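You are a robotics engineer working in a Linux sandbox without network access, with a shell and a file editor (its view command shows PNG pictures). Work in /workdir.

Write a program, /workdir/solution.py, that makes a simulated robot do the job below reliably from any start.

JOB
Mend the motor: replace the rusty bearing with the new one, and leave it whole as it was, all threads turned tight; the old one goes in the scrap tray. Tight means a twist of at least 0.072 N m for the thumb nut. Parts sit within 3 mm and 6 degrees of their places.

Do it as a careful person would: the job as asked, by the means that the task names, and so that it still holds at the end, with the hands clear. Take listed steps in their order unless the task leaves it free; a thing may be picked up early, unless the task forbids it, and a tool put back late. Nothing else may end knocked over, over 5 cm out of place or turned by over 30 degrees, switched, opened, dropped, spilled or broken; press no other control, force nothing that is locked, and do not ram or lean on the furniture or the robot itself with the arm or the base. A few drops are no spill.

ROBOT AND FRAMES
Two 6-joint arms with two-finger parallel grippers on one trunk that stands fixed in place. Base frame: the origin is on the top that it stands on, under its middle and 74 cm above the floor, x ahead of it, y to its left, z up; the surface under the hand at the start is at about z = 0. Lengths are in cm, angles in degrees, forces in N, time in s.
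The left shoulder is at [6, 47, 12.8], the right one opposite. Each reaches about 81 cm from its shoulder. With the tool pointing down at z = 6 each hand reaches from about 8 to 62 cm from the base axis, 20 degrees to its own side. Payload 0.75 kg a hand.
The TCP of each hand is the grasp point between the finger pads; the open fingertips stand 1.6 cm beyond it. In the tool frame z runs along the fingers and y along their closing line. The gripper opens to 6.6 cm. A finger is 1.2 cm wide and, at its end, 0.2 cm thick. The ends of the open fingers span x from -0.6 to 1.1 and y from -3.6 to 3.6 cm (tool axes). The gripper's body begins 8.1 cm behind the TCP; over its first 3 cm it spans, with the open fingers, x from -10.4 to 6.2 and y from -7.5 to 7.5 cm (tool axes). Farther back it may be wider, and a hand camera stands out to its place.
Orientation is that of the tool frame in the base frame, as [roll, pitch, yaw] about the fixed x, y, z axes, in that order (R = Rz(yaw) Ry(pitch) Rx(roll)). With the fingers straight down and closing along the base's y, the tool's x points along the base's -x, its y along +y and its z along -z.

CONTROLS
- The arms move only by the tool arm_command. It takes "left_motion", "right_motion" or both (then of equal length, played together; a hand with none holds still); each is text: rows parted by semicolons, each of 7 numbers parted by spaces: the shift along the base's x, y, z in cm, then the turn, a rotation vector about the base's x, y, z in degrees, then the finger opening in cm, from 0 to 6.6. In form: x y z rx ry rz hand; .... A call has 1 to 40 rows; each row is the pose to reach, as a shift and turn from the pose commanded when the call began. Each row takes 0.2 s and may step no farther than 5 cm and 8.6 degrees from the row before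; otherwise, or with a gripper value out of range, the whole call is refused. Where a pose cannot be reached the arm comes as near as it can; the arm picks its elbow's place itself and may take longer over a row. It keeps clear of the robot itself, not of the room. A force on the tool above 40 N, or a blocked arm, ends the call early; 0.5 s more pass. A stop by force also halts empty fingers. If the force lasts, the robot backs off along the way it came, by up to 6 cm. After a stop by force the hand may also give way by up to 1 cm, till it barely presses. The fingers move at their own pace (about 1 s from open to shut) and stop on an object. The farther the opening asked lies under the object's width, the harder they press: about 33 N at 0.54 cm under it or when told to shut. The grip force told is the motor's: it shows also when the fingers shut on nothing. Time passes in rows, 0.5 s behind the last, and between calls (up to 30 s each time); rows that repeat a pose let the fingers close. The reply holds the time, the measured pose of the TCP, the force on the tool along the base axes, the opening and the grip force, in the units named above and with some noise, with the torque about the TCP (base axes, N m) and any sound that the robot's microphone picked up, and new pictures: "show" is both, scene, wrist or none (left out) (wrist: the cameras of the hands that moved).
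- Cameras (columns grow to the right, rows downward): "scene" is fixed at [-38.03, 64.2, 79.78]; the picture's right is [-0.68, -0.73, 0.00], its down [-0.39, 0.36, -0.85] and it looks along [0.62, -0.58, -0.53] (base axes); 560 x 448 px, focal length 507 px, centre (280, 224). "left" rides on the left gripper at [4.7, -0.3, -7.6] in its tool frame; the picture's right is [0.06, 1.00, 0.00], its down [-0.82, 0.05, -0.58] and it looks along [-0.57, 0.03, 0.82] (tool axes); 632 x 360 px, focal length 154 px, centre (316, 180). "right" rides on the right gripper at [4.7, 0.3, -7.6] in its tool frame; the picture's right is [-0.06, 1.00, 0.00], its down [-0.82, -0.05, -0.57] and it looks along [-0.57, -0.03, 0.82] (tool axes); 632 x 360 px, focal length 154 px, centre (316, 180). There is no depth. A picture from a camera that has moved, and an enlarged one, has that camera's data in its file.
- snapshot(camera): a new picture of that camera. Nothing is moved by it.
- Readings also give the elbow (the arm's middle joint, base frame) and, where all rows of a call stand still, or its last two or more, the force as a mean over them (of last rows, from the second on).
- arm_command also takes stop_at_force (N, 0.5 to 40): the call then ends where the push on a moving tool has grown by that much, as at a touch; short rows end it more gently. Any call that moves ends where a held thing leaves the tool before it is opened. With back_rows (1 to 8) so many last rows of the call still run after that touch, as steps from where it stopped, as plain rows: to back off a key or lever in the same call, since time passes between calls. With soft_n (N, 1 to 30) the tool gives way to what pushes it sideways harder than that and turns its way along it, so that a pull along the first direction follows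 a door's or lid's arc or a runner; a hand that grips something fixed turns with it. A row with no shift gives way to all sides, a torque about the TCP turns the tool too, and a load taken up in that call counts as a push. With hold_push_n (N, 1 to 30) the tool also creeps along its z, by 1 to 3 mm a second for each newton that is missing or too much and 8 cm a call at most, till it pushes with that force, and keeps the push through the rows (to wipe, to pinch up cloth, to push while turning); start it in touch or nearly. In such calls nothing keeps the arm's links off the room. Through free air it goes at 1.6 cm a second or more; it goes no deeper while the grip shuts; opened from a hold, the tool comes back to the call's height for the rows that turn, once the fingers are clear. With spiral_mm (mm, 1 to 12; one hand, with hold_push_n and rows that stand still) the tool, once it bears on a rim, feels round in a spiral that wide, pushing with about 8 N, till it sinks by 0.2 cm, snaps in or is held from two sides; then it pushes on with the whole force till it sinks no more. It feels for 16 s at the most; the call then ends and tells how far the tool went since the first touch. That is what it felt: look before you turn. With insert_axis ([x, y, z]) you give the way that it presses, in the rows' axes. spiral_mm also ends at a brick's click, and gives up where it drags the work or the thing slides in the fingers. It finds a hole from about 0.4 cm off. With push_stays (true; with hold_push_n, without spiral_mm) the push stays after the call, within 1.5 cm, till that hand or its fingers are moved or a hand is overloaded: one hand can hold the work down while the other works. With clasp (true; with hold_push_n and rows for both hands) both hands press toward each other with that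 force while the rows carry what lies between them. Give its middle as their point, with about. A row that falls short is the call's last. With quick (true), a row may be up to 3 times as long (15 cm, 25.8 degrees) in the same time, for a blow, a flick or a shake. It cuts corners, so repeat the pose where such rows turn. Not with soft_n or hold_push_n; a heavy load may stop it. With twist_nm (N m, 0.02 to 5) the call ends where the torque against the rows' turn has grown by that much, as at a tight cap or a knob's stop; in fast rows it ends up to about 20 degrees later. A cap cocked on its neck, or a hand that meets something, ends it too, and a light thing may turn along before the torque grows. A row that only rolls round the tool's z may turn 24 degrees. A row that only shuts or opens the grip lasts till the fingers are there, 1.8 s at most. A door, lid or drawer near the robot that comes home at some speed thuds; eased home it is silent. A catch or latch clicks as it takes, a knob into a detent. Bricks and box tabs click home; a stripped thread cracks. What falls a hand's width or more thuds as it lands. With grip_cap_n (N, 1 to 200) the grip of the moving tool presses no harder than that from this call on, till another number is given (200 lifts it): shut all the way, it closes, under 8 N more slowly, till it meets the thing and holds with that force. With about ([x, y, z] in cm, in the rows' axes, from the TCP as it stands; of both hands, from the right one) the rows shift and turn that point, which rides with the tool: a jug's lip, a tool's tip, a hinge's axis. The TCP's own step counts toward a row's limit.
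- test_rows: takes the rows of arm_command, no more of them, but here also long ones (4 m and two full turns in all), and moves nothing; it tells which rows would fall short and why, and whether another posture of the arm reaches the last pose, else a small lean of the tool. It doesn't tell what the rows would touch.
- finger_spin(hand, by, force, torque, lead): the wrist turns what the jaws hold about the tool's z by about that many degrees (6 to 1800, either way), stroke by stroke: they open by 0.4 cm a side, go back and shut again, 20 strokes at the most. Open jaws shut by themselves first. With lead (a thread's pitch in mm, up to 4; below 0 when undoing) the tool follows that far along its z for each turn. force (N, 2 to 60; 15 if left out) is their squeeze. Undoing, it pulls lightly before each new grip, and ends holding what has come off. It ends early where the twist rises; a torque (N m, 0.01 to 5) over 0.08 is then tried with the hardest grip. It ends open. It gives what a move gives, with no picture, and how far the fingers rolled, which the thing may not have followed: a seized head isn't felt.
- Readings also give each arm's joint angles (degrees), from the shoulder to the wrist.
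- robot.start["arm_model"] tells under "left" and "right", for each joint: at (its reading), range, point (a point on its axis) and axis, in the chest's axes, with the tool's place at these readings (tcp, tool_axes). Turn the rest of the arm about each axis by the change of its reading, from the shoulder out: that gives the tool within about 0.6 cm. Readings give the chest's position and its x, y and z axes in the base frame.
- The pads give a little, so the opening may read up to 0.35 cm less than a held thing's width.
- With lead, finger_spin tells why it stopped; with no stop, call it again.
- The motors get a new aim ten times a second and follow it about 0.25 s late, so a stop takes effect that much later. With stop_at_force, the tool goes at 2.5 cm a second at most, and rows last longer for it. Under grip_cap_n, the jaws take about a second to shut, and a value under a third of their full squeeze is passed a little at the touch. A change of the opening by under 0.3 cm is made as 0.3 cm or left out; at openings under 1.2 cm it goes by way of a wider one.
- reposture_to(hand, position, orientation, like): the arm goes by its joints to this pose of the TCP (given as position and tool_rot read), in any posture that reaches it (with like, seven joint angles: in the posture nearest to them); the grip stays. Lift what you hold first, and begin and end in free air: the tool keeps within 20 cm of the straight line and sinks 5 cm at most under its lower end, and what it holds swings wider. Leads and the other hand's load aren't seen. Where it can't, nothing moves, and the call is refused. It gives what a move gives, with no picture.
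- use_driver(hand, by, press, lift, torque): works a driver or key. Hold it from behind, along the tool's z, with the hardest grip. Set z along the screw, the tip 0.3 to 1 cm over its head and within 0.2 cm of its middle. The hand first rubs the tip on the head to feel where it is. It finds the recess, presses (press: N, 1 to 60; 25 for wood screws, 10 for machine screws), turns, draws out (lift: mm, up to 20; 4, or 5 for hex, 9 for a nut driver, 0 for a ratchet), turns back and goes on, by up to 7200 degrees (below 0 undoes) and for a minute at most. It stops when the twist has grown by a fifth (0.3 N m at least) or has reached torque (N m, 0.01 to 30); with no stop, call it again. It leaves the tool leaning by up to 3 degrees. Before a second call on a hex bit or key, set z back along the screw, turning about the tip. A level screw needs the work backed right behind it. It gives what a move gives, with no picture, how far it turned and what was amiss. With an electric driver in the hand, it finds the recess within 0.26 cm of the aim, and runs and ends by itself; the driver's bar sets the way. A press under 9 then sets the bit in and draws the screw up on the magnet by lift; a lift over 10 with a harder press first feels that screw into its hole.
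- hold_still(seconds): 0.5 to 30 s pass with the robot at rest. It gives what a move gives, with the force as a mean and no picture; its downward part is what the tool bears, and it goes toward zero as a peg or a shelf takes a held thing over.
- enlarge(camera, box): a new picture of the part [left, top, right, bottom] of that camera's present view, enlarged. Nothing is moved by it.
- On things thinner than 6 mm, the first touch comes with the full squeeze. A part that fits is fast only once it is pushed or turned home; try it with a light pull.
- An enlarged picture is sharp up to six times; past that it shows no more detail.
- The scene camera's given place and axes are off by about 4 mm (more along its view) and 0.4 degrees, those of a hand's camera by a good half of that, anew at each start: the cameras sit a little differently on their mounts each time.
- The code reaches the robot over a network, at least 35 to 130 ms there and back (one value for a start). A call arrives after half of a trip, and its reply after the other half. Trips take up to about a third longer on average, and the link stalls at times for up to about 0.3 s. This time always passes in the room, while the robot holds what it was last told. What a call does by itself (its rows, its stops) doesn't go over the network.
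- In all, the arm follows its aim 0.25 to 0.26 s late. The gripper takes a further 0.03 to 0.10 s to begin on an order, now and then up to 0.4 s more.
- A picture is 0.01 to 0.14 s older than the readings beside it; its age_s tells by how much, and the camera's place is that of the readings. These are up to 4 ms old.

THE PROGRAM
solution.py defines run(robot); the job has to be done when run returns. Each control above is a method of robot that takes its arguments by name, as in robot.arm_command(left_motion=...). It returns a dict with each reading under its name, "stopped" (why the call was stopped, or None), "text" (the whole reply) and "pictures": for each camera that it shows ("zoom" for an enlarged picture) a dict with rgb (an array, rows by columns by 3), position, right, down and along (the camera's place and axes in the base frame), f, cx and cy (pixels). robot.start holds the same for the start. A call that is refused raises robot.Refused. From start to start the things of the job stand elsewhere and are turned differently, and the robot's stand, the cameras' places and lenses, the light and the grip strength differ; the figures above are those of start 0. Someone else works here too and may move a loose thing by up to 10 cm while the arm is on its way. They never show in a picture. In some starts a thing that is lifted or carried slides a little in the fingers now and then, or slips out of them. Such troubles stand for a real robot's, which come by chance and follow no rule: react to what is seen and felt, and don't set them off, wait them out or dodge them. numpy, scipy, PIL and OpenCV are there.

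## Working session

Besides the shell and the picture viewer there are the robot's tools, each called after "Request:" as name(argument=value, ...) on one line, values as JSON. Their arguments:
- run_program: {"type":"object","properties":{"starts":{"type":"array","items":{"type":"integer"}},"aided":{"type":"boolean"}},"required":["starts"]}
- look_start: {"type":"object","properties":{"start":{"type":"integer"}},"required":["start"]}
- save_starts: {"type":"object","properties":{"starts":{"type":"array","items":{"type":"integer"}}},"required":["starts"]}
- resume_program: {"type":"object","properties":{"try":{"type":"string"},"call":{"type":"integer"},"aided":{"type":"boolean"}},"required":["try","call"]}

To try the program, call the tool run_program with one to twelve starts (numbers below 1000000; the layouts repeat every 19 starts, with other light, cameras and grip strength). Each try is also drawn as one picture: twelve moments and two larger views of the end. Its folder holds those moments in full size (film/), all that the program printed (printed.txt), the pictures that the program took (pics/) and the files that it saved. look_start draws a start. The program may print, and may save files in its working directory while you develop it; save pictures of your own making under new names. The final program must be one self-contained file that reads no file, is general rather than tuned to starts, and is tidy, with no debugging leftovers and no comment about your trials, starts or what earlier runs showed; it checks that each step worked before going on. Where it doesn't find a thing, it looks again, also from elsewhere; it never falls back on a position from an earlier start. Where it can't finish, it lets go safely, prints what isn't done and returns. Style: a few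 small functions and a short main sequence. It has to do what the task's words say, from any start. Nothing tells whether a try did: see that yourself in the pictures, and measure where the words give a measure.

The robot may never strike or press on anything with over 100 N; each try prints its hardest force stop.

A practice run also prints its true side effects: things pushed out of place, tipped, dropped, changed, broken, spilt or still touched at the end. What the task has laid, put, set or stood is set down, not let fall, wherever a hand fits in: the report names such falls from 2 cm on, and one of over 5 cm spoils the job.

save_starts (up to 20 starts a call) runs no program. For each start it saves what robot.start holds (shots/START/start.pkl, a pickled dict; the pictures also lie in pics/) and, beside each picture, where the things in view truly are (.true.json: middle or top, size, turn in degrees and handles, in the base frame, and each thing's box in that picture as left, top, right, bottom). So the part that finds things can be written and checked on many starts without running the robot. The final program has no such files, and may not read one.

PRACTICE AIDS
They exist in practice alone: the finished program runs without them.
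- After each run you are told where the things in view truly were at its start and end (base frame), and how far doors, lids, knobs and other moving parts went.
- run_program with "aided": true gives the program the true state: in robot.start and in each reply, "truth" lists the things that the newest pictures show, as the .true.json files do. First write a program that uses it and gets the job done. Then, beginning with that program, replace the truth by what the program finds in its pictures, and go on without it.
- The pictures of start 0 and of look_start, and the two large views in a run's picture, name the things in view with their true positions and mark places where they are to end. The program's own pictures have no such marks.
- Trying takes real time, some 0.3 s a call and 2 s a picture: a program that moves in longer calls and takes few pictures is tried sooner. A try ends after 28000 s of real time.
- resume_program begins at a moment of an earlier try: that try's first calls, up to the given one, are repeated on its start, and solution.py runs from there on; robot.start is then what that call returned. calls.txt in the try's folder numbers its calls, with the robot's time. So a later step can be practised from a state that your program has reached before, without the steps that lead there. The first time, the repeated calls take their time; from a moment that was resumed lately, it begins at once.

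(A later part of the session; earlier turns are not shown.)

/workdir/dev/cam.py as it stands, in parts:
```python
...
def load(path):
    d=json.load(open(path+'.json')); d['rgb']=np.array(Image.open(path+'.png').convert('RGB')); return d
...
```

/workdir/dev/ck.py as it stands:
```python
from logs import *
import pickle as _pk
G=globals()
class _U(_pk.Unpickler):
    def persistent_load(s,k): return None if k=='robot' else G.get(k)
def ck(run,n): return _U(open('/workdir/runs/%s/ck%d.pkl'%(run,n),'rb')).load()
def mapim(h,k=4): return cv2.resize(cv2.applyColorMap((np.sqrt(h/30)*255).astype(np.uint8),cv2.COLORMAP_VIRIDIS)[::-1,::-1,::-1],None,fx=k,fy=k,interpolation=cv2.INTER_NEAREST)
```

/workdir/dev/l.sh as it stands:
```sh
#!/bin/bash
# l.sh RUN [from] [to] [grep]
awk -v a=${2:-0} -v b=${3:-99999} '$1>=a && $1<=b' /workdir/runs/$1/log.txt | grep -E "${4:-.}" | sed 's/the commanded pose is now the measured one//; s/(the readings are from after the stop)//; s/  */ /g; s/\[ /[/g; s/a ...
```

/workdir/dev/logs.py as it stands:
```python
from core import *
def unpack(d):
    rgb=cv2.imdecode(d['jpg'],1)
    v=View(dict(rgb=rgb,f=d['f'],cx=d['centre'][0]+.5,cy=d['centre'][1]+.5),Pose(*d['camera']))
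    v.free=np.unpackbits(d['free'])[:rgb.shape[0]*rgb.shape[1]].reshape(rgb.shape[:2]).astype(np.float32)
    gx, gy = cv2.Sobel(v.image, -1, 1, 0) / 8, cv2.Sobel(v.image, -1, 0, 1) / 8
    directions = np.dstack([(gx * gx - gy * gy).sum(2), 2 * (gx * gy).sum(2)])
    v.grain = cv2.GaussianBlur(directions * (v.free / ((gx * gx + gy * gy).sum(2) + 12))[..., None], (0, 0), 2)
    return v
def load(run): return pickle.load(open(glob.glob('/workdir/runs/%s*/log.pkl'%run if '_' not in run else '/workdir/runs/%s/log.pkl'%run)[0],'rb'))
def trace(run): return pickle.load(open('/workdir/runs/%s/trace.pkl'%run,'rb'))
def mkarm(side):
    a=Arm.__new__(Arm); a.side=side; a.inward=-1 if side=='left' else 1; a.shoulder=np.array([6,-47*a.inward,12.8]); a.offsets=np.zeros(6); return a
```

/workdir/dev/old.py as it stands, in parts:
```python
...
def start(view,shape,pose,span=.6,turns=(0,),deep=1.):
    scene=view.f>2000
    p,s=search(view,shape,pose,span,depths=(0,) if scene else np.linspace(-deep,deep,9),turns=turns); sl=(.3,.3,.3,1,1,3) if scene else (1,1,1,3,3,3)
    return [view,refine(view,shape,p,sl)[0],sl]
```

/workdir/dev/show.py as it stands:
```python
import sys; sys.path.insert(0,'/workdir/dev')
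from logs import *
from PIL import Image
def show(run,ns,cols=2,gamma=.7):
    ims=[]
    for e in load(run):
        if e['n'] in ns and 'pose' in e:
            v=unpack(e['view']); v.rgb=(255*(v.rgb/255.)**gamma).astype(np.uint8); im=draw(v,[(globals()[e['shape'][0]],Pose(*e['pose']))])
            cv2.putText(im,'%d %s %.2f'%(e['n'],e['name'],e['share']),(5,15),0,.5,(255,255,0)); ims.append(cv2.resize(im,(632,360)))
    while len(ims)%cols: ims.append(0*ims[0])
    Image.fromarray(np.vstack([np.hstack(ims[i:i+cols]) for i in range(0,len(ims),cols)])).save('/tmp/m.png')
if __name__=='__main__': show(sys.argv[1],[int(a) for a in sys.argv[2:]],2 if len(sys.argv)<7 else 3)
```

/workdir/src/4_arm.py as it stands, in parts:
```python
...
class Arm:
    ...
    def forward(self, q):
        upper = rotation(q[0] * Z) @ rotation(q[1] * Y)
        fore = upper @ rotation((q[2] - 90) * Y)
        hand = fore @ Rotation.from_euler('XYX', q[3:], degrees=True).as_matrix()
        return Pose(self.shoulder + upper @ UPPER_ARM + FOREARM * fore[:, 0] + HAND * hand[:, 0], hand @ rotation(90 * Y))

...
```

```bash
cd /workdir && dev/l.sh 045_start0 0 900 "third|park|HEARD|=====" | cut -c1-170; for s in 0 7 13 1 5 18; do echo S$s; dev/l.sh 045_start$s | awk '/===== 11/{f=1} /===== 12/{f=0} f' | grep -E "push_down|SPIRAL|strain|STOP|foot 1[1-3]" | sed -E 's/tilt \[.*true/true/; s/F \[.*//' | awk '{ if ($3=="strain") printf "%s:%s ", $4, $8; else print $0 }' | cut -c1-200; done
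```

```text
 4 3.6 ===== 0 find the motor
 83 100.9 ===== 1 take off the fan cowl
 93 114.3 HEARD pop
 97 118.2 park fan cowl [28.5 23.5 0. ]
 109 132.8 ===== 2 take off the collar
 122 145.9 HEARD pop
 126 148.6 park collar [12.5 11. 0. ]
 138 163.6 ===== 3 take off the fan wheel
 149 175.2 park fan wheel [11. 21.5 0. ]
 161 191.0 ===== 4 find thes
 165 195.7 ===== 5 undo the first
 250 319.1 park first [12. -13.5 0. ]
 263 335.2 ===== 6 undo the second
 350 460.2 park second [1. 18. 0.]
 363 478.3 ===== 7 undo the third
 370 491.1 look third r 2 [22.84 -5.32 11.71] tilt [-0.4 -0.9] yaw -0.0 0.83/1.00 rel [0.09 0.19 5.52] w3.02 true [22.3, -5.7] foot 11.6 tilt 0 yaw -90.0
 372 492.4 look third r 0.5 [22.88 -5.22 11.56] tilt [-0.6 0.2] yaw 0.0 0.77/1.00 rel [0.06 -0.01 3.06] w3.02 true [22.3, -5.7] foot 11.6 tilt 0 yaw -90.0
 428 587.3 look third r 2 [22.9 -5.33 12.22] tilt [-1. -0.9] yaw -0.0 0.87/1.00 rel [-0.01 0.02 4.81] w3.02 true [22.3, -5.7] foot 12.1 tilt 0 yaw -101.0
 430 588.5 look third r 0.5 [22.87 -5.25 12.18] tilt [-0.4 -2.4] yaw -0.0 0.82/1.00 rel [0.1 0.03 3.11] w3.02 true [22.3, -5.7] foot 12.1 tilt 0 yaw -101.0
 435 592.5 look third r 0.4 [22.79 -5.3 13.86] tilt [0.1 0.3] yaw 0.3 0.78/1.00 rel [-0.05 -0.01 2.52] w1.51 true [22.2, -5.8] foot 13.9 tilt 0 yaw -100.0
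 435 592.5 park third [13. -19.5 0. ]
 439 597.9 look* third r 0.4 [12.65 -19.48 4.57] tilt [-0.6 -2.4] yaw 8.1 0.86/1.00 rel [-0.05 -0.01 2.51] w1.51 true [11.9, -19.9] foot 4.5 tilt 0 yaw -91.0
 446 606.2 look third r 0.6 [13.11 -19.65 0.08] tilt [-0.4 -1.7] yaw 7.8 0.83/1.00 rel [0.01 -0.02 2.47] w3.02 true [12.4, -20.1] foot 0.0 tilt 0 yaw -92.0
 447 607.4 ===== 8 take off the end shield
 463 631.5 park end shield [43. 33.5 0. ]
 476 648.8 ===== 9 see how the bearing sits
 486 661.9 ===== 10 put the rusty bearing in the scrap tray
 517 691.1 ===== 11 fit the new bearing
 577 749.2 ===== 12 fit the end shield
 617 796.8 ===== 13 do up the first
 759 1010.6 ===== 14 do up the second
 845 1136.8 ===== 15 do up the third
 853 1150.4 MISS third r 2 [13.11 -19.65 0.08] tilt [0. 0.] yaw 7.8 0.00/0.00 rel [0.12 -0.38 5.45] w3.02 true [5.2, -21.4] foot 0.0 tilt 90 yaw -16.0
 861 1163.6 MISS* third r 2 [21.32 -30.18 0.77] tilt [31.2 47.9] yaw 57.1 0.51/1.00 rel [0.69 2.59 5.4 ] w3.02 true [5.2, -21.4] foot 0.0 tilt 90 yaw -16.0
 865 1176.3 MISS* third r 2 [17.94 -25.23 0.83] tilt [-34.8 -45.5] yaw 52.3 0.42/1.00 rel [-1.6 -0.27 4.97] w3.02 true [5.2, -21.4] foot 0.0 tilt 90 yaw -16.0
 894 1215.8 MISS third r 2 [29.48 -19.38 0. ] tilt [0. 0.] yaw 0.0 0.00/0.00 rel [0.31 0.3 5.67] w3.02 true [30.4, -1.0] foot 11.6 tilt 0 yaw -107.0
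 899 1224.7 look* third r 2 [5.82 -21.88 0.68] tilt [9.1 56.6] yaw 81.1 0.61/1.00 rel [1.34 -0.74 4.96] w3.02 true [5.2, -21.4] foot 0.0 tilt 90 yaw -16.0
S0
 548 724.1 push_down [25.53 -0.24 15.37] 
 549 724.1 look new bearing r 0.4 [25.43 -0.57 13.57] true [25.0, -1.0] foot 13.4 tilt 1 yaw -115.0
 552 726.2 look new bearing r 0.6 [25.42 -0.6 13.59] true [25.0, -1.0] foot 13.4 tilt 1 yaw -115.0
-4:16.74] -7:16.53] -10:16.31] -13:16.24] -16:15.97] -19:15.91] -22:15.83] -25:15.74] -28:15.16]  568 741.7 STOP  row 2 (right hand): the force on the tool passed its limit at 40 N ; 
-31:14.96]  574 746.5 look new bearing r 2 [25.43 -0.62 11.61] true [25.0, -1.0] foot 11.4 tilt 1 yaw -116.0
 576 748.1 look new bearing r 0.5 [25.42 -0.6 11.54] true [25.0, -1.0] foot 11.4 tilt 1 yaw -116.0
S7
 555 736.5 STOP  row 6 (left hand): the held thing left the tool; 
 587 767.1 push_down [20.16 3.66 15.95] 
 588 767.1 look new bearing l 0.4 [20.16 3.72 13.75] true [20.1, 3.9] foot 13.5 tilt 3 yaw -84.0
 597 776.8 push_down [20.02 3.87 15.93] 
 598 776.8 look new bearing l 0.4 [20.07 3.82 13.71] true [20.0, 4.0] foot 13.5 tilt 0 yaw -84.0
 602 797.6 SPIRAL ['the left tool went since the first touch: [-0.01, -0.05, -0.17]']
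 604 799.5 push_down [20.02 3.68 15.82] 
 605 799.5 look* new bearing l 0.4 [20.07 3.72 13.66] true [20.0, 3.9] foot 13.3 tilt 5 yaw -84.0
 608 803.5 look new bearing l 0.6 [20.07 3.77 13.71] true [20.0, 3.9] foot 13.3 tilt 5 yaw -84.0
-4:17.09] -7:17.09] -10:17.1 -13:17.1 -16:17.11] -19:17.1 -22:17.09] -25:17.08] -28:15.05]  624 818.2 STOP  row 5 (left hand): the force on the tool passed its limit at 44 N ; 
-31:14.93]  630 822.9 look new bearing l 2 [20.07 3.81 11.66] true [20.0, 4.0] foot 11.4 tilt 0 yaw -85.0
 632 824.5 look new bearing l 0.5 [20.08 3.81 11.64] true [20.0, 4.0] foot 11.4 tilt 0 yaw -85.0
S13
 533 762.5 push_down [35.41 3.96 15.67] 
 534 762.5 look new bearing l 0.4 [35.29 4.15 13.67] true [35.0, 4.0] foot 13.5 tilt 1 yaw 57.0
 537 764.8 look new bearing l 0.6 [35.25 4.14 13.71] true [35.0, 4.0] foot 13.5 tilt 1 yaw 57.0
-4:16.86] -7:16.39] -10:16.01] -13:15.54] -16:15.02] -19:14.95] -22:14.94]  550 778.5 STOP  row 1 (left hand): the force on the tool passed its limit at 40 N ; 
-25:14.98]  556 783.7 look new bearing l 2 [35.29 4.22 11.61] true [35.0, 4.0] foot 11.4 tilt 0 yaw 57.0
 558 785.2 look new bearing l 0.5 [35.31 4.18 11.57] true [35.0, 4.0] foot 11.4 tilt 0 yaw 57.0
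S1
 534 729.3 push_down [30.22 4.18 15.6 ] 
 535 729.3 look new bearing r 0.4 [30.31 4.35 13.56] true [30.0, 4.0] foot 13.5 tilt 1 yaw -169.0
 542 739.4 push_down [30.24 4.17 15.37] 
 543 739.4 look new bearing r 0.4 [30.29 4.26 13.33] true [30.0, 4.0] foot 13.3 tilt 1 yaw -169.0
 546 742.6 look new bearing r 0.6 [30.3 4.27 13.34] true [30.0, 4.0] foot 13.3 tilt 1 yaw -169.0
-4:16.8 -7:16.35] -10:15.92] -13:15.71] -16:14.97] -19:14.94] -22:14.94] -25:14.94]  571 767.0 look new bearing r 2 [30.26 4.24 11.5 ] true [30.0, 4.0] foot 11.4 tilt 0 yaw -169.0
 573 768.6 look new bearing r 0.5 [30.27 4.27 11.47] true [30.0, 4.0] foot 11.4 tilt 0 yaw -169.0
S5
 603 856.8 push_down [35.6 3.72 15.06] 
 604 856.8 look new bearing l 0.4 [35.49 3.9 13.27] true [35.0, 4.0] foot 13.2 tilt 1 yaw 157.0
 607 860.0 look new bearing l 0.6 [35.48 3.91 13.28] true [35.0, 4.0] foot 13.2 tilt 1 yaw 157.0
-4:16.42] -7:15.77] -10:15.2 -13:14.77] -16:14.78] -19:14.78] -22:14.78] -25:14.78]  628 880.9 look new bearing l 2 [35.47 3.94 11.44] true [35.0, 4.0] foot 11.4 tilt 0 yaw 158.0
 630 882.3 look new bearing l 0.5 [35.49 3.92 11.42] true [35.0, 4.0] foot 11.4 tilt 0 yaw 158.0
S18
 535 707.6 push_down [30.04 3.46 15.74] 
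 536 707.6 look new bearing l 0.4 [29.99 3.61 13.72] true [30.1, 3.9] foot 13.4 tilt 4 yaw 147.0
 542 715.0 push_down [29.85 3.72 15.73] 
 543 715.0 look new bearing l 0.4 [29.88 3.74 13.68] true [29.9, 4.1] foot 13.5 tilt 2 yaw 147.0
 548 728.7 STOP  row 3 (left hand): it sank and bears again, or is held from two sides; 
 548 728.7 SPIRAL ['the left tool went since the first touch: [0.0, -0.03, -0.55]']
 550 730.5 push_down [29.93 3.63 15.16] 
 551 730.5 look new bearing l 0.4 [29.93 3.69 13.13] true [30.0, 4.0] foot 12.9 tilt 1 yaw 147.0
 554 732.6 look new bearing l 0.6 [29.91 3.69 13.1 ] true [30.0, 4.0] foot 12.9 tilt 1 yaw 147.0
-4:16.44] -7:16.43] -10:16.35] -13:16.2 -16:16. -19:14.95] -22:14.95] -25:14.95]  572 749.3 look new bearing l 2 [29.89 3.76 11.62] true [30.0, 4.0] foot 11.4 tilt 1 yaw 147.0
 574 750.8 look new bearing l 0.5 [29.86 3.74 11.57] true [30.0, 4.0] foot 11.4 tilt 1 yaw 147.0
```

```bash
cd /workdir && python3 dev/show.py 045_start0 641 646 899 903 905 912 916 931 942
```

```text
(no output)
```

View /tmp/m.png

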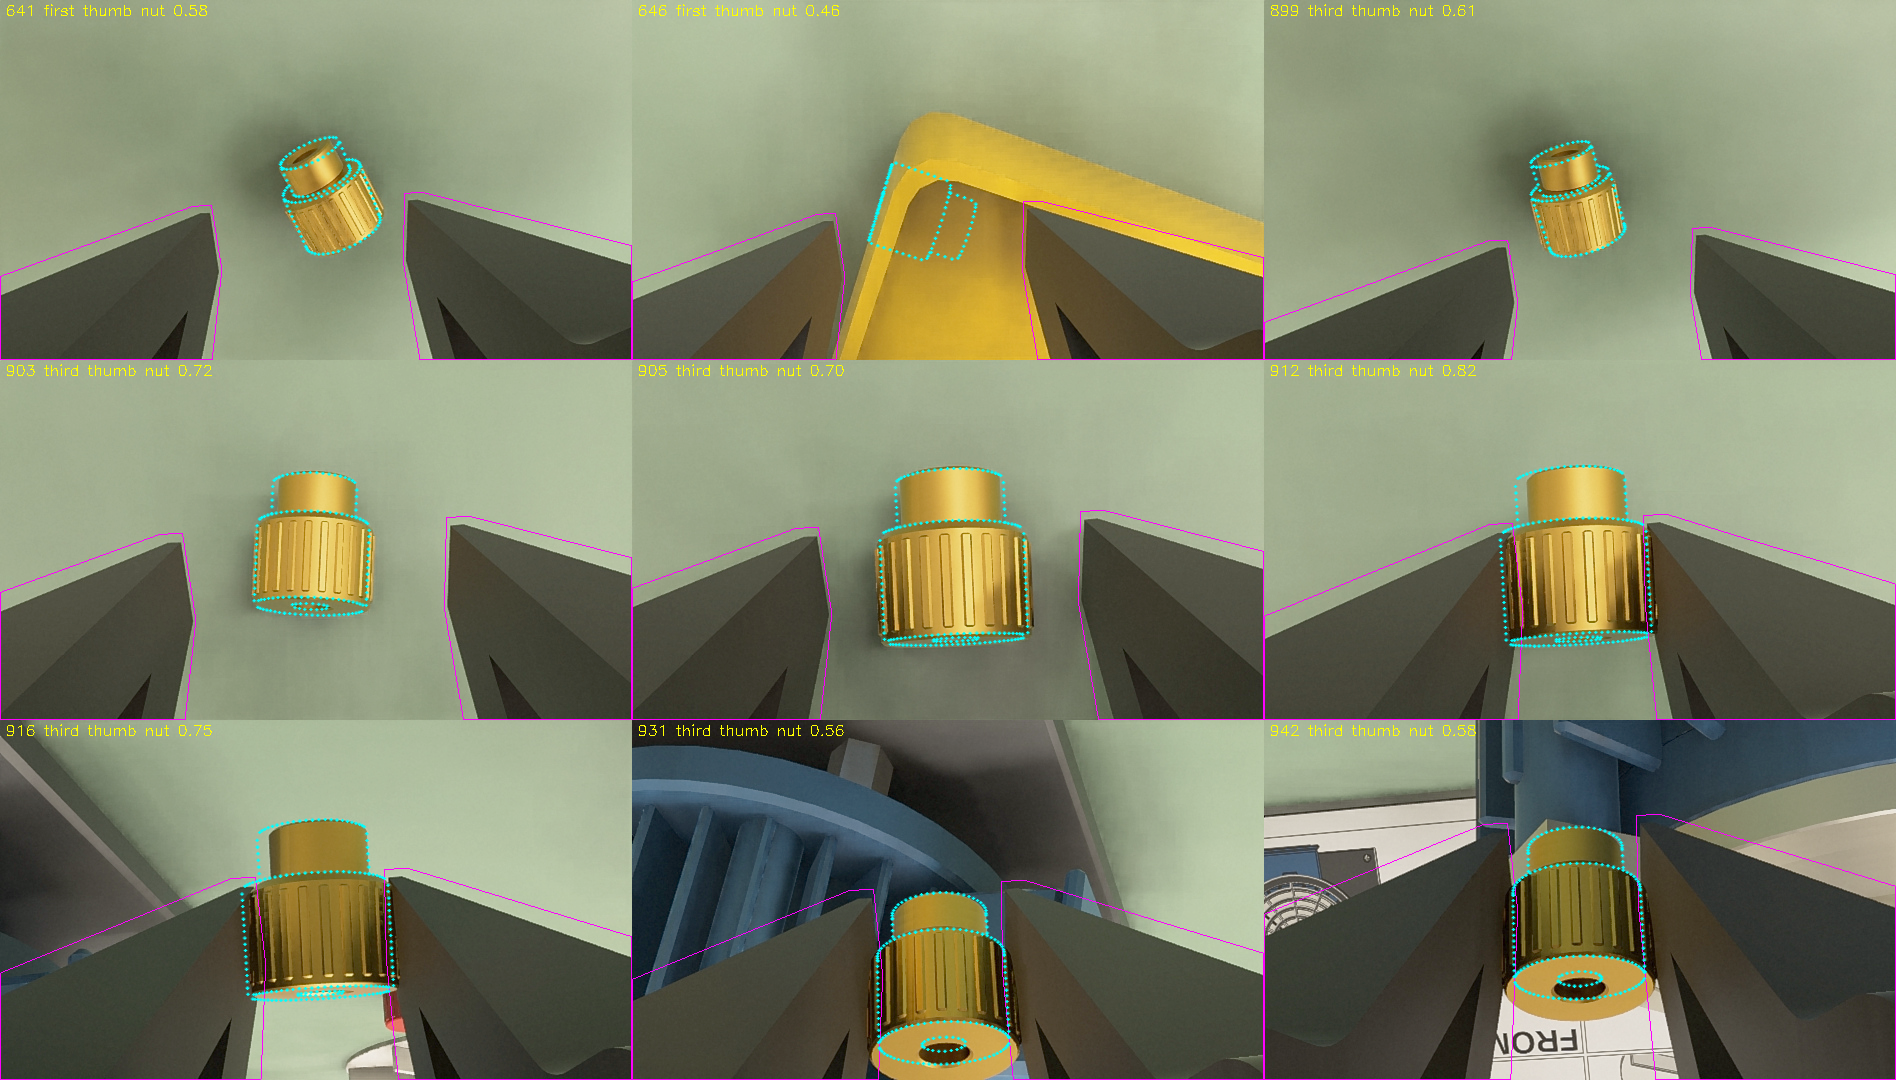

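```bash
cd /workdir && dev/l.sh 045_start7 535 580 | cut -c1-175; echo; dev/l.sh 045_start5 480 520| cut -c1-175; echo; dev/l.sh 045_start5 160 240| cut -c1-175; echo;  dev/l.sh 045_start5 355 400| cut -c1-175; grep -h "held thing" runs/04*/log.txt runs/03*/log.txt | grep STOP | cut -c1-100
```

```text
 540 720.7 look new bearing l 2 [22.67 17.18 0.11] tilt [-0.2 0.4] yaw 0.0 0.93/1.00 rel [2.36 -0.03 4.93] w4.50 true [22.4, 17.4] foot 0.0 tilt 0 yaw -71.0
 542 722.4 look new bearing l 0.5 [22.71 17.2 0.15] tilt [-0.4 0.3] yaw 0.0 0.77/1.00 rel [0.69 -0.01 2.19] w4.50 true [22.4, 17.4] foot 0.0 tilt 0 yaw -71.0
 552 731.1 grasp [22.62 17.26 2.19] F [-2.1 5.2 4.8] w3.10
 554 732.1 look new bearing l 0.4 [22.59 17.37 1.55] tilt [-0. 0.4] yaw -0.4 0.70/1.00 rel [0.6 0.02 1.97] w3.10 true [22.3, 17.6] foot 1.4 tilt 0 yaw -71.0
 555 736.5 STOP  row 6 (left hand): the held thing left the tool; 
 557 738.3 TROUBLE stopped in row 6 (left hand): the held thing left the tool; 
 562 743.7 look new bearing l 2 [22.75 17.47 0.1 ] tilt [-0.6 0.4] yaw 15.8 0.89/1.00 rel [0.86 -0.26 5.39] w4.46 true [22.5, 17.7] foot 0.0 tilt 0 yaw -70.0
 564 745.3 look new bearing l 0.5 [22.76 17.46 0.14] tilt [-0.5 0.3] yaw 15.8 0.80/1.00 rel [0.59 0.1 2.3 ] w4.46 true [22.5, 17.7] foot 0.0 tilt 0 yaw -70.0
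 566 747.5 grasp [22.77 17.37 2.12] F [0.6 -1.4 3. ] w3.08
 568 748.5 look new bearing l 0.4 [22.68 17.64 1.36] tilt [-0.2 -0.4] yaw 15.8 0.87/1.00 rel [0.4 0.02 1.98] w3.08 true [22.4, 17.9] foot 1.2 tilt 1 yaw -70.0
 572 753.0 look new bearing l 0.4 [19.92 3.58 18.59] tilt [-0. 0.7] yaw -0.1 0.80/1.00 rel [0.44 0.02 2.21] w3.08 true [19.9, 3.8] foot 18.4 tilt 1 yaw -84.0
 580 758.6 look new bearing l 0.4 [20.16 3.79 17.82] tilt [-0.5 0.3] yaw 0.2 0.84/1.00 rel [0.44 0.02 2.21] w3.08 true [20.1, 4.0] foot 17.6 tilt 0 yaw -84.0

 480 685.6 look third r 0.6 [35.06 -13.53 0. ] tilt [-1.6 -0.9] yaw -11.1 0.74/1.00 rel [-0.06 -0.04 2.36] w3.02 true [34.4, -13.7] foot 0.0 tilt 0 yaw -122.0
 481 687.0 ===== 8 take off the end shield
 489 699.9 look end shield l 2 [35.49 3.95 10.77] tilt [-0.2 0. ] yaw -0.8 0.82/0.92 rel [1.29 0.06 6.08] w5.62 true [35.7, 4.0] foot 10.6 tilt 0 yaw -91.0
 491 704.7 look end shield l 0.5 [35.51 3.94 10.73] tilt [-0.3 0.1] yaw -0.9 0.75/0.90 rel [0.65 -0.02 3.59] w5.62 true [35.7, 4.0] foot 10.6 tilt 0 yaw -91.0
 495 709.6 grasp [35.63 3.82 13.79] F [1.9 -1.9 0.1] w4.20
 496 712.1 STOP  row 8 (left hand): the held thing left the tool; 
 498 714.1 TROUBLE stopped in row 8 (left hand): the held thing left the tool; 
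 503 717.7 look end shield l 2 [35.5 4.03 10.75] tilt [-0.3 0.1] yaw 0.3 0.81/1.00 rel [1.25 0.1 6.45] w5.61 true [35.7, 4.0] foot 10.6 tilt 0 yaw -89.0
 505 723.3 look end shield l 0.5 [35.5 4.01 10.73] tilt [-0.3 -0. ] yaw 0.1 0.77/0.90 rel [0.76 -0.07 3.42] w5.61 true [35.7, 4.0] foot 10.6 tilt 0 yaw -89.0
 507 726.4 grasp [35.57 3.81 13.86] F [6.6 -9.8 -1. ] w4.22
 509 728.7 look end shield l 0.4 [35.33 4.2 18.49] tilt [-0.3 0.1] yaw -0.4 0.81/1.00 rel [0.61 0.01 3.07] w4.22 true [35.6, 4.2] foot 18.3 tilt 0 yaw -90.0
 509 728.7 park end shield [46. 42. 0.]
 514 737.1 look end shield l 0.4 [46.5 41.73 4.51] tilt [-0.6 -0. ] yaw 46.0 0.72/1.00 rel [0.61 0.01 3.07] w4.22 true [46.3, 42.2] foot 4.3 tilt 0 yaw -44.0
 518 747.9 push_down [46.23 42.04 3.27] F [-0.1 -0.4 7. ] w4.22

 161 201.2 push_down [18.65 21.23 2.22] F [-0.5 0.7 6.9] w2.05
 164 203.1 look fan wheel l 0.6 [18.5 21.44 0.12] tilt [-0.2 0.2] yaw -8.9 0.90/1.00 rel [0.45 -0.04 2.06] w3.45 true [17.9, 21.7] foot 0.0 tilt 0 yaw -99.0
 165 204.4 ===== 4 find thes
 169 209.2 ===== 5 undo the first
 172 212.1 look first l 2 [40.93 3.88 11.52] tilt [-1.4 0.7] yaw 0.0 0.82/1.00 rel [1.55 0.05 5.51] w2.95 true [40.4, 4.0] foot 11.6 tilt 0 yaw -90.0
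 174 213.8 look first l 0.5 [40.9 3.93 11.52] tilt [-1.7 0.9] yaw 0.0 0.78/1.00 rel [-0.14 0.02 2.63] w2.95 true [40.4, 4.0] foot 11.6 tilt 0 yaw -90.0
 183 226.1 roll -160 -160 [40.88 3.9 13.86] F [8. -10.4 12.9] w1.54 Tz -0.04
 188 237.0 roll -160 -159 [40.9 3.88 14.06] F [-1.2 2.9 3.3] w1.51 Tz -0.03
 195 249.5 roll -160 -159 [40.84 4.04 13.98] F [-5.4 4.7 0.4] w1.53 Tz -0.02
 201 260.6 roll -160 -159 [40.84 3.99 14.01] F [2.6 -1.9 8.2] w1.54 Tz 0.0
 207 272.2 roll -160 -159 [40.86 3.97 13.96] F [-9.9 11.7 0.1] w1.52 Tz 0.02
 212 282.4 roll -160 -159 [40.85 3.94 13.99] F [-13.3 16. -3.6] w1.54 Tz 0.0
 218 294.2 roll -160 -159 [40.92 3.89 14. ] F [8.9 -12.8 10.8] w1.53 Tz -0.05
 225 304.7 STOP  row 6 (left hand): the held thing left the tool; 
 227 306.7 roll -160 67 [42.15 5.2 13.65] F [-1.1 2. 2.4] w0.00 Tz -0.02
 227 306.7 TROUBLE the fingers slipped off the first
 234 316.3 look first l 2 [40.94 3.9 12.01] tilt [-1.9 1.2] yaw 0.0 0.80/1.00 rel [0.9 0. 5.02] w3.00 true [40.4, 4.0] foot 12.1 tilt 0 yaw -109.0
 236 317.8 look first l 0.5 [40.91 3.87 11.98] tilt [-1.3 1.5] yaw 0.0 0.76/1.00 rel [0.02 -0.07 2.58] w3.00 true [40.4, 4.0] foot 12.1 tilt 0 yaw -109.0
 240 325.8 roll -160 -160 [40.91 3.87 13.93] F [0.2 -0.2 3.5] w1.51 Tz -0.01

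 358 502.1 look second l 0.4 [14.13 10.49 4.08] tilt [0.2 0.1] yaw -22.8 0.80/1.00 rel [0.08 0. 3.06] w1.52 true [13.6, 10.8] foot 4.1 tilt 0 yaw -122.0
 362 508.6 push_down [13.88 11.12 2.96] F [1.1 -1.9 8.5] w1.52
 365 510.5 look second l 0.6 [13.86 11.14 -0.12] tilt [0.5 -0.2] yaw -22.5 0.79/1.00 rel [0.06 -0.01 3.09] w3.02 true [13.4, 11.5] foot 0.0 tilt 0 yaw -122.0
 366 511.8 ===== 7 undo the third
 374 525.8 look third r 2 [32.82 -0.77 11.64] tilt [-0.9 -1. ] yaw -0.0 0.79/1.00 rel [0.83 -0.23 5.54] w3.00 true [32.3, -0.7] foot 11.6 tilt 0 yaw -90.0
 376 527.2 look third r 0.5 [32.85 -0.71 11.52] tilt [-0. -0.4] yaw -0.0 0.66/1.00 rel [0.07 0.08 2.85] w3.00 true [32.3, -0.7] foot 11.6 tilt 0 yaw -90.0
 378 530.7 STOP  row 7 (right hand): the force on the tool passed its limit at 40 N ; 
 380 532.7 TROUBLE stopped in row 7 (right hand): the force on the tool passed its limit at 40 N ; 
 387 545.2 look third r 2 [32.81 -0.77 11.71] tilt [-0.9 -1.4] yaw -0.0 0.76/1.00 rel [0.56 0.03 5.33] w3.00 true [32.3, -0.7] foot 11.6 tilt 0 yaw -90.0
 389 546.7 look third r 0.5 [32.81 -0.73 11.57] tilt [0.5 -0. ] yaw -0.0 0.74/1.00 rel [-0.09 -0.18 2.94] w3.00 true [32.3, -0.7] foot 11.6 tilt 0 yaw -90.0
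 399 559.7 roll -160 -159 [32.86 -0.72 13.98] F [-1.6 -3.7 1.7] w1.51 Tz -0.02
 245  312.2 STOP arm_command stopped in row 2 (left hand): the held thing left the tool; the command
 258  324.6 STOP arm_command stopped in row 6 (left hand): the held thing left the tool; the command
1000 1394.2 STOP arm_command stopped in row 5 (right hand): the held thing left the tool; the comman
 281  349.8 STOP arm_command stopped in row 3 (right hand): the held thing left the tool; the comman
 225  304.7 STOP arm_command stopped in row 6 (left hand): the held thing left the tool; the command
 496  712.1 STOP arm_command stopped in row 8 (left hand): the held thing left the tool; the command
 555  736.5 STOP arm_command stopped in row 6 (left hand): the held thing left the tool; the command
 890  993.5 STOP arm_command stopped in row 4 (left hand): the held thing left the tool; the command
 423  448.8 STOP arm_command stopped in row 6 (right hand): the held thing left the tool; the comman
 579  786.4 STOP arm_command stopped in row 13 (right hand): the held thing left the tool; the comma
 497  643.6 STOP arm_command stopped in row 8 (left hand): the held thing left the tool; the command
```

```bash
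cd /workdir && python3 -c "
import pickle
s=pickle.load(open('shots/0/start.pkl','rb')); print(s['arm_model']['right']['range'])"; dev/l.sh 045_start5 660 1100 "roll|=====|STOP|TROUB" | cut -c1-130 | head -70
```

```text
[[-175.0, 175.0], [-104.0, 70.0], [0.0, 0.0], [2.0, 178.0], [-175.0, 175.0], [-105.0, 126.0], [-175.0, 175.0]]
 666 930.0 ===== 13 do up the first
 714 987.0 roll 160 159 [40.86 3.94 13.93] F [-0.3 1.2 -0.1] w1.53 Tz 0.0
 719 997.6 roll 160 159 [40.82 4. 14.01] F [-4.3 5.2 0.1] w1.52 Tz 0.04
 725 1008.8 roll 160 159 [40.85 3.96 13.78] F [-5.5 5.8 -0.3] w1.54 Tz 0.01
 730 1019.2 roll 160 159 [40.81 3.99 13.77] F [-1.6 3.8 0.3] w1.52 Tz 0.04
 741 1035.1 roll 160 160 [40.87 3.97 13.55] F [-3.3 3.1 0.2] w1.52 Tz 0.03
 753 1051.9 roll 160 159 [40.87 3.96 13.88] F [-3.3 2.8 0.8] w1.54 Tz 0.0
 759 1062.9 STOP  row 14 (left hand): the torque grew by the amount asked; 
 761 1064.9 roll 160 103 [41.41 4.23 13.81] F [-1.3 2.6 8.5] w1.38 Tz 0.02
 770 1075.9 STOP  row 2 (left hand): the torque grew by the amount asked; 
 772 1077.9 roll 160 -155 [40.88 3.87 14.03] F [-2.6 4.5 4.1] w1.51 Tz -0.01
 778 1084.7 ===== 14 do up the second
 812 1127.0 roll 160 160 [32.94 8.47 13.76] F [-4.1 4.8 -0.2] w1.50 Tz -0.04
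 820 1140.0 roll 160 159 [32.91 8.47 13.87] F [-3.5 3.9 -3. ] w1.53 Tz 0.0
 825 1150.2 roll 160 159 [32.92 8.45 13.83] F [0.4 -0.5 -0.7] w1.52 Tz -0.03
 834 1163.8 roll 160 160 [32.89 8.49 13.91] F [-1. 4.5 -0.3] w1.51 Tz 0.03
 839 1174.2 roll 160 159 [32.83 8.54 13.89] F [-3.5 5.2 0.1] w1.54 Tz 0.0
 847 1186.7 roll 160 159 [32.94 8.45 13.78] F [-1.9 4.5 0.3] w1.51 Tz 0.05
 853 1198.0 STOP  row 14 (left hand): the torque grew by the amount asked; 
 855 1200.0 roll 160 116 [32.88 8.51 13.8 ] F [0.9 0. 4.2] w1.51 Tz 0.03
 862 1209.7 STOP  row 3 (left hand): the torque grew by the amount asked; 
 864 1211.7 roll 160 -136 [32.75 8.14 14.09] F [0. 1.3 4.6] w1.48 Tz -0.01
 870 1217.4 ===== 15 do up the third
 905 1264.4 roll 160 159 [32.79 -0.72 13.86] F [-1.2 -3.3 0.1] w1.52 Tz -0.02
 910 1275.0 roll 160 159 [32.78 -0.67 13.8 ] F [3.2 5.7 2.3] w1.50 Tz 0.02
 915 1285.4 roll 160 159 [32.8 -0.68 13.79] F [3.9 7.3 4.9] w1.52 Tz -0.01
 920 1296.0 roll 160 159 [32.79 -0.62 13.69] F [-1.3 -2.4 -0.7] w1.51 Tz 0.06
 927 1308.1 roll 160 159 [32.78 -0.68 13.86] F [0.3 3.4 -0.9] w1.51 Tz 0.04
 936 1321.9 roll 160 159 [32.77 -0.76 13.84] F [4.3 6.9 -1. ] w1.54 Tz 0.04
 942 1333.1 STOP  row 14 (right hand): the torque grew by the amount asked; 
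 944 1335.1 roll 160 112 [32.47 -0.39 13.81] F [-0.4 -0.9 5.4] w1.46 Tz 0.0
 951 1344.6 STOP  row 2 (right hand): the torque grew by the amount asked; 
 953 1346.6 roll 160 -158 [32.9 -0.72 13.72] F [0.6 -0.8 5.2] w1.51 Tz -0.04
 959 1353.1 ===== 16 fit the fan wheel
 985 1387.9 ===== 17 fit the collar
1046 1451.7 ===== 18 fit the fan cowl
1095 1501.3 ===== 19 take the hands away
```

```bash
cd /workdir/dev && cat > a_.py <<'E'
from ck import *
def tr(run,a,b):
    for e in trace(run):
        if a<=e['n']<=b:
            arm=mkarm(e['side']); print(e['n'],e['by'][:3],e['rows'],'c',e['c1'],'q',e['q1'],arm.forward(e['q1']).p,e['F'])
if __name__=='__main__': tr(sys.argv[1],int(sys.argv[2]),int(sys.argv[3]))
E
mv a_.py tr.py; python3 tr.py 045_start5 374 400 | sed 's/  */ /g'; echo; python3 tr.py 045_start0 915 927 | sed 's/  */ /g'; cd ..;  dev/l.sh 045_start5 985 1046 | cut -c1-150
```

```text
375 ['follow', 'line', 'close_in'] 2 c [60.32 37.17 48.34 0.32 93.37 -1.98] q [60.22 38.93 47.51 0.41 93.9 -1.9 ] [32.35 -0.66 14.29] [-9.7, -15.8, -4.7]
377 ['follow', 'go', 'new'] 1 c [60.32 37.17 49.42 0.32 92.7 -1.98] q [60.14 39.19 47.68 0.51 93.69 -2. ] [32.4 -0.66 13.96] [2.6, 5.3, 4.6]
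381 ['relax', 'recover', 'persist'] 1 c [ -9.48 -10.54 85.19 -0.49 105.65 -1.3 ] q [ -9.43 -9.64 85.6 -0.52 105.46 -1.2 ] [35.03 42. 30.69] [1.1, 0.4, 4.9]
382 ['relax', 'recover', 'persist'] 2 c [ 61.01 37.84 49.05 1. 89.83 155.5 ] q [ 61.01 38.95 49.4 1. 89.83 155.5 ] [31.92 0.5 13.29] [-5.2, -7.2, -1.3]
383 ['follow', 'line', 'back_off'] 3 c [ 60.99 35.26 37.02 1.07 98.63 155.65] q [ 60.98 38.2 37.31 0.99 98.91 155.5 ] [32. 0.58 20.33] [3.0, 6.7, -1.4]
384 ['follow', 'line', 'travel'] 1 c [ 60.95 26.85 48.72 1.12 87.34 155.33] q [ 60.95 29.77 48.12 1.08 88.14 155.5 ] [32. 0.58 22.8 ] [9.4, 16.7, 6.6]
385 ['follow', 'line', 'travel'] 32 c [60.3 28.13 49.83 0.47 89.04 -1.76] q [60.01 28.78 50.43 0.7 89.14 -1.6 ] [32.36 -0.83 22.29] [-6.7, -11.2, -5.7]
386 ['follow', 'line', 'travel'] 3 c [60.45 34.59 48.7 0.37 91.83 -1.72] q [60.31 34.94 49.58 0.2 91.46 -1.8 ] [32.35 -0.64 16.92] [-8.1, -15.7, -5.9]
388 ['follow', 'line', 'close_in'] 2 c [60.1 38.23 47.19 0.89 94.1 -1.32] q [60.29 38.3 48.48 0.8 93.58 -1.4 ] [32.07 -0.75 14.37] [-9.4, -14.9, -5.0]
390 ['follow', 'line', 'go'] 1 c [59.98 38.68 47.87 0.51 93.22 -1.32] q [60.06 38.54 48.7 0.79 92.98 -1.4 ] [32.33 -0.73 14.03] [-0.2, 1.5, 2.7]
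391 ['roll', 'new', 'stroke'] 7 c [ 59.98 38.68 47.87 0.51 93.22 160. ] q [ 60.04 39.3 48.32 0.58 93.32 159.1 ] [32.42 -0.76 13.52] [-8.9, -14.5, -2.8]
392 ['follow', 'go', 'new'] 1 c [ 60.28 38.68 47.14 0.51 93.77 160. ] q [ 60.07 39.44 47.4 0.59 94.03 159.7 ] [32.42 -0.7 13.87] [-2.5, -6.4, 0.0]
393 ['follow', 'go', 'new'] 1 c [ 60.35 38.68 47.14 0.51 93.87 160. ] q [ 60.15 39.47 47.39 0.48 93.81 159.7 ] [32.43 -0.61 13.85] [4.9, 9.6, 5.1]
394 ['follow', 'go', 'new'] 1 c [ 60.39 38.68 47.14 0.51 94.17 160. ] q [ 60.24 39.47 47.4 0.51 93.91 159.8 ] [32.33 -0.6 13.84] [-1.0, -2.0, 0.1]
395 ['follow', 'go', 'new'] 1 c [ 60.21 38.68 47.14 0.51 94.38 160. ] q [ 60.24 39.47 47.4 0.51 93.91 159.8 ] [32.33 -0.6 13.84] [2.1, 3.8, 2.6]
396 ['follow', 'go', 'new'] 1 c [ 60.11 38.68 47.14 0.51 94.59 160. ] q [ 60.22 39.51 47.13 0.51 95.03 159.8 ] [32.19 -0.87 13.95] [-9.8, -15.8, -5.9]
397 ['follow', 'go', 'new'] 1 c [ 60.11 38.68 47.77 0.51 93.61 160. ] q [ 60.21 39.52 47.29 0.5 94.27 159.9 ] [32.31 -0.69 13.86] [4.1, 5.9, 4.4]
398 ['fingers', 'grasp', 'new'] 1 c [ 60.11 38.68 47.77 0.51 93.61 160. ] q [ 60.18 39.53 47.36 0.79 94.15 159.7 ] [32.26 -0.64 13.81] [4.4, 10.5, 12.6]
399 ['roll', 'new', 'stroke'] 14 c [ 60.11 38.68 47.77 0.51 93.61 -160. ] q [ 60.21 39. 48.26 0.4 93.36 -159.2 ] [32.34 -0.71 13.83] [-1.6, -3.7, 1.7]
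400 ['relax', 'stroke', 'undo'] 1 c [ 60.21 37.91 47.91 0.4 93.36 -159.2 ] q [ 60.21 39. 48.26 0.4 93.36 -159.2 ] [32.34 -0.71 13.83] [-4.2, -8.2, -2.7]

915 ['follow', 'line', 'travel'] 13 c [ 82.23 -0.1 137.63 176.55 6.37 -181.96] q [ 81.44 0.87 136.81 168.2 5.22 -174.4 ] [11.78 -6.09 7.02] [0.4, 0.6, 4.1]
917 ['follow', 'line', 'go'] 3 c [ 83.21 6.02 139.77 186.23 16.32 -190.59] q [ 81.45 0.9 136.94 166.9 5.33 -173.7 ] [11.72 -6.15 6.94] [4.6, 0.6, 5.2]
918 ['relax', 'recover', 'persist'] 1 c [ -9.98 -5.24 79. -2.43 103.6 -0.4 ] q [-10.03 -4.39 79.32 -2.42 103.51 -0.5 ] [38.5 40.42 31.02] [0.4, -0.3, -2.0]
919 ['relax', 'recover', 'persist'] 4 c [ 81.45 -0.03 136.59 166.9 5.33 -173.7 ] q [ 81.41 0.9 136.73 144.3 3.69 -150.1 ] [11.36 -6.5 6.52] [2.8, 1.0, -3.2]
920 ['follow', 'line', 'back_off'] 8 c [ 81.47 -10.96 127.19 21.41 26.8 -28.07] q [ 81.13 -9.44 126.96 22.81 29.37 -29. ] [ 8.23 -8.06 13.46] [-0.5, 0.7, -5.8]
922 ['follow', 'line', 'travel'] 3 c [ 82.11 -10.89 106.43 8.33 56.87 -12.24] q [ 81.79 -9.6 106.2 9.5 59.2 -12.6 ] [ 8.75 -8.11 21.94] [0.6, -1.8, -4.3]
923 ['follow', 'line', 'travel'] 5 c [ 82.52 -10.53 106.89 -3.06 53.71 -2.87] q [ 82.23 -9.24 105.28 -1.29 57.06 -3.6 ] [11.77 -7.49 22.4 ] [1.4, 2.3, 1.2]
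924 ['follow', 'line', 'travel'] 13 c [ 82.38 1.05 139.13 175.03 4.17 -181.38] q [ 82.01 -0.03 137.9 88.5 2.21 -94.7 ] [10.72 -7.84 5.74] [-0.3, 0.1, 0.5]
926 ['follow', 'line', 'go'] 12 c [ 82.84 8.06 140.28 -88.75 17.12 83.27] q [ 83. 4.2 138.7 -78.6 15.2 73.4] [ 15.61 -10.87 2.36] [-3.1, 0.9, 19.4]
927 ['relax', 'recover', 'persist'] 1 c [-10.03 -5.2 78.97 -2.42 103.51 -0.5 ] q [-10.03 -4.39 79.32 -2.42 103.51 -0.5 ] [38.5 40.42 31.02] [-2.8, -0.1, -4.5]
 985 1387.9 ===== 17 fit the collar
 989 1393.4 look collar l 2 [19.84 8.49 0.03] tilt [-0.2 0.1] yaw -13.3 0.84/1.00 rel [-0.91 -0.73 5.31] w3.48 true [19.0, 7.0] foot 0.0 tilt 0 yaw -1
 991 1395.2 MISS collar l 2 [19.84 8.49 0.03] tilt [0. 0.] yaw -13.3 0.00/0.00 rel [0.44 -0.1 4.64] w3.48 true [18.5, 4.7] foot 0.0 tilt 0 yaw -108.0
 998 1403.9 look collar l 2 [19.04 4.55 0.02] tilt [-0.1 0.2] yaw -13.3 0.89/1.00 rel [1.34 0.05 5.21] w3.48 true [18.5, 4.7] foot 0.0 tilt 0 yaw -108
1000 1405.5 look collar l 0.5 [19.05 4.53 0.01] tilt [-0.3 0.1] yaw -13.3 0.94/1.00 rel [0.45 0.01 2.29] w3.48 true [18.5, 4.7] foot 0.0 tilt 0 yaw -1
1002 1407.9 grasp [19.15 4.27 2.06] F [2. -2.5 4.2] w1.85
1004 1408.9 look collar l 0.4 [18.87 4.98 1.02] tilt [-0.2 -0.8] yaw -13.3 0.95/1.00 rel [0.49 0.01 2.01] w1.85 true [18.4, 5.2] foot 1.0 tilt 1 yaw -
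1010 1416.8 look collar l 0.4 [35.49 3.87 18.31] tilt [0.9 -1.2] yaw -0.1 0.77/1.00 rel [0.51 0.01 2.02] w1.85 true [35.1, 3.9] foot 18.3 tilt 0 yaw -
1023 1430.8 push_down [35.58 3.75 18.14] F [-0.2 0.6 7.2] w1.85
1024 1430.8 look collar l 0.4 [35.49 3.9 16.06] tilt [-0.5 0.8] yaw 0.2 0.79/1.00 rel [0.51 0.01 2.01] w1.85 true [35.0, 4.0] foot 16.0 tilt 3 yaw -95
1027 1434.0 look collar l 0.6 [35.47 3.92 16.08] tilt [-0.3 0.1] yaw 0.2 0.96/1.00 rel [0.52 0.01 2.03] w3.25 true [35.0, 4.0] foot 16.1 tilt 0 yaw -9
1038 1445.2 strain -4 19.12 [35.85 3.3 18.97] F [4.7 -7.4 14.9] w1.04
1039 1446.3 HEARD snap
1039 1446.3 strain -7 18.77 [35.84 3.33 18.91] F [3.1 -5. 16.6] w1.04
1043 1449.2 look collar l 2 [35.47 3.94 15.93] tilt [-0.5 0.2] yaw 0.0 0.84/1.00 rel [0.78 0.11 4.6 ] w3.25 true [35.0, 4.0] foot 15.9 tilt 0 yaw -95.
1045 1450.6 look collar l 0.5 [35.46 3.97 15.95] tilt [0.9 -1.7] yaw 0.0 0.79/1.00 rel [0.61 -0.04 2.46] w3.25 true [35.0, 4.0] foot 15.9 tilt 0 yaw -
1046 1451.7 ===== 18 fit the fan cowl
```

```bash
cd /workdir && cat > dev/push.sh <<'E'
for r in "$@"; do echo $r; dev/l.sh $r | awk '/===== 11/{f=1} f' | awk '/=====/{printf "\n  %s %s %s:", $4,$7,$8} /SPIRAL/{printf " SP"} /push_down/{p=1;next} p&&/look|MISS/{match($0,/true.*/); s=substr($0,RSTART+5); sub(/ yaw.*/,"",s); gsub(/foot |tilt /,"",s); printf " %s |", s; p=0} /TROUBLE/{printf " TROUBLE"}'; echo; done
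E
chmod +x dev/push.sh; dev/push.sh 045_start{0,13,1,5,18}
```

```text
045_start0

  11 new bearing: [25.0, -1.0] 13.4 1 |
  12 end shield: [25.7, -1.1] 12.4 0 |
  13 the first: TROUBLE [30.4, -1.0] 12.1 0 |
  14 the second: [22.3, 3.7] 12.1 0 |
  15 the third: TROUBLE TROUBLE [20.9, -5.5] 11.4 10 | TROUBLE TROUBLE TROUBLE TROUBLE
045_start13

  11 new bearing: [35.0, 4.0] 13.5 1 |
  12 end shield: [35.7, 4.0] 10.6 0 |
  13 the first: [40.4, 4.0] 12.1 0 |
  14 the second: [32.3, 8.7] 12.1 0 |
  15 the third: [32.3, -0.6] 12.1 5 |
  16 fan wheel: [35.0, 4.0] 16.7 1 | [35.0, 4.0] 13.5 1 |
  17 collar : [35.0, 4.0] 16.0 2 |
  18 fan cowl: [35.0, 4.1] 9.3 0 |
  19 hands away:
045_start1

  11 new bearing: [30.0, 4.0] 13.5 1 | [30.0, 4.0] 13.3 1 |
  12 end shield: [30.7, 4.0] 10.6 0 |
  13 the first: [35.4, 4.0] 12.1 0 |
  14 the second: [27.4, 8.6] 12.8 3 |
  15 the third: [27.3, -0.7] 12.1 0 |
  16 fan wheel: [30.0, 4.0] 16.8 0 | [30.0, 4.0] 16.7 1 | SP [30.0, 4.0] 13.6 1 |
  17 collar : [30.0, 3.9] 16.8 0 |
  18 fan cowl: [30.0, 4.0] 9.3 0 |
  19 hands away:
045_start5

  11 new bearing: [35.0, 4.0] 13.2 1 |
  12 end shield: [35.7, 4.0] 10.6 0 |
  13 the first: [40.4, 4.0] 12.1 0 |
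  14 the second: [32.3, 8.6] 12.4 3 |
  15 the third: [32.3, -0.7] 12.1 0 |
  16 fan wheel: [35.0, 4.0] 13.6 1 |
  17 collar : [35.0, 4.0] 16.0 3 |
  18 fan cowl: [34.9, 4.1] 9.2 1 |
  19 hands away:
045_start18

  11 new bearing: [30.1, 3.9] 13.4 4 | [29.9, 4.1] 13.5 2 | SP [30.0, 4.0] 12.9 1 |
  12 end shield: [30.8, 3.8] 12.5 0 | TROUBLE [30.7, 4.0] 10.6 0 |
  13 the first: [35.4, 4.0] 12.1 0 |
  14 the second: [27.3, 8.7] 12.1 0 |
  15 the third: [27.3, -0.7] 12.1 0 |
  16 fan wheel: [30.0, 3.9] 16.7 1 | [30.0, 4.0] 13.9 1 |
  17 collar : [30.0, 4.0] 16.0 3 |
  18 fan cowl: [30.0, 4.1] 9.3 1 |
  19 hands away:
```

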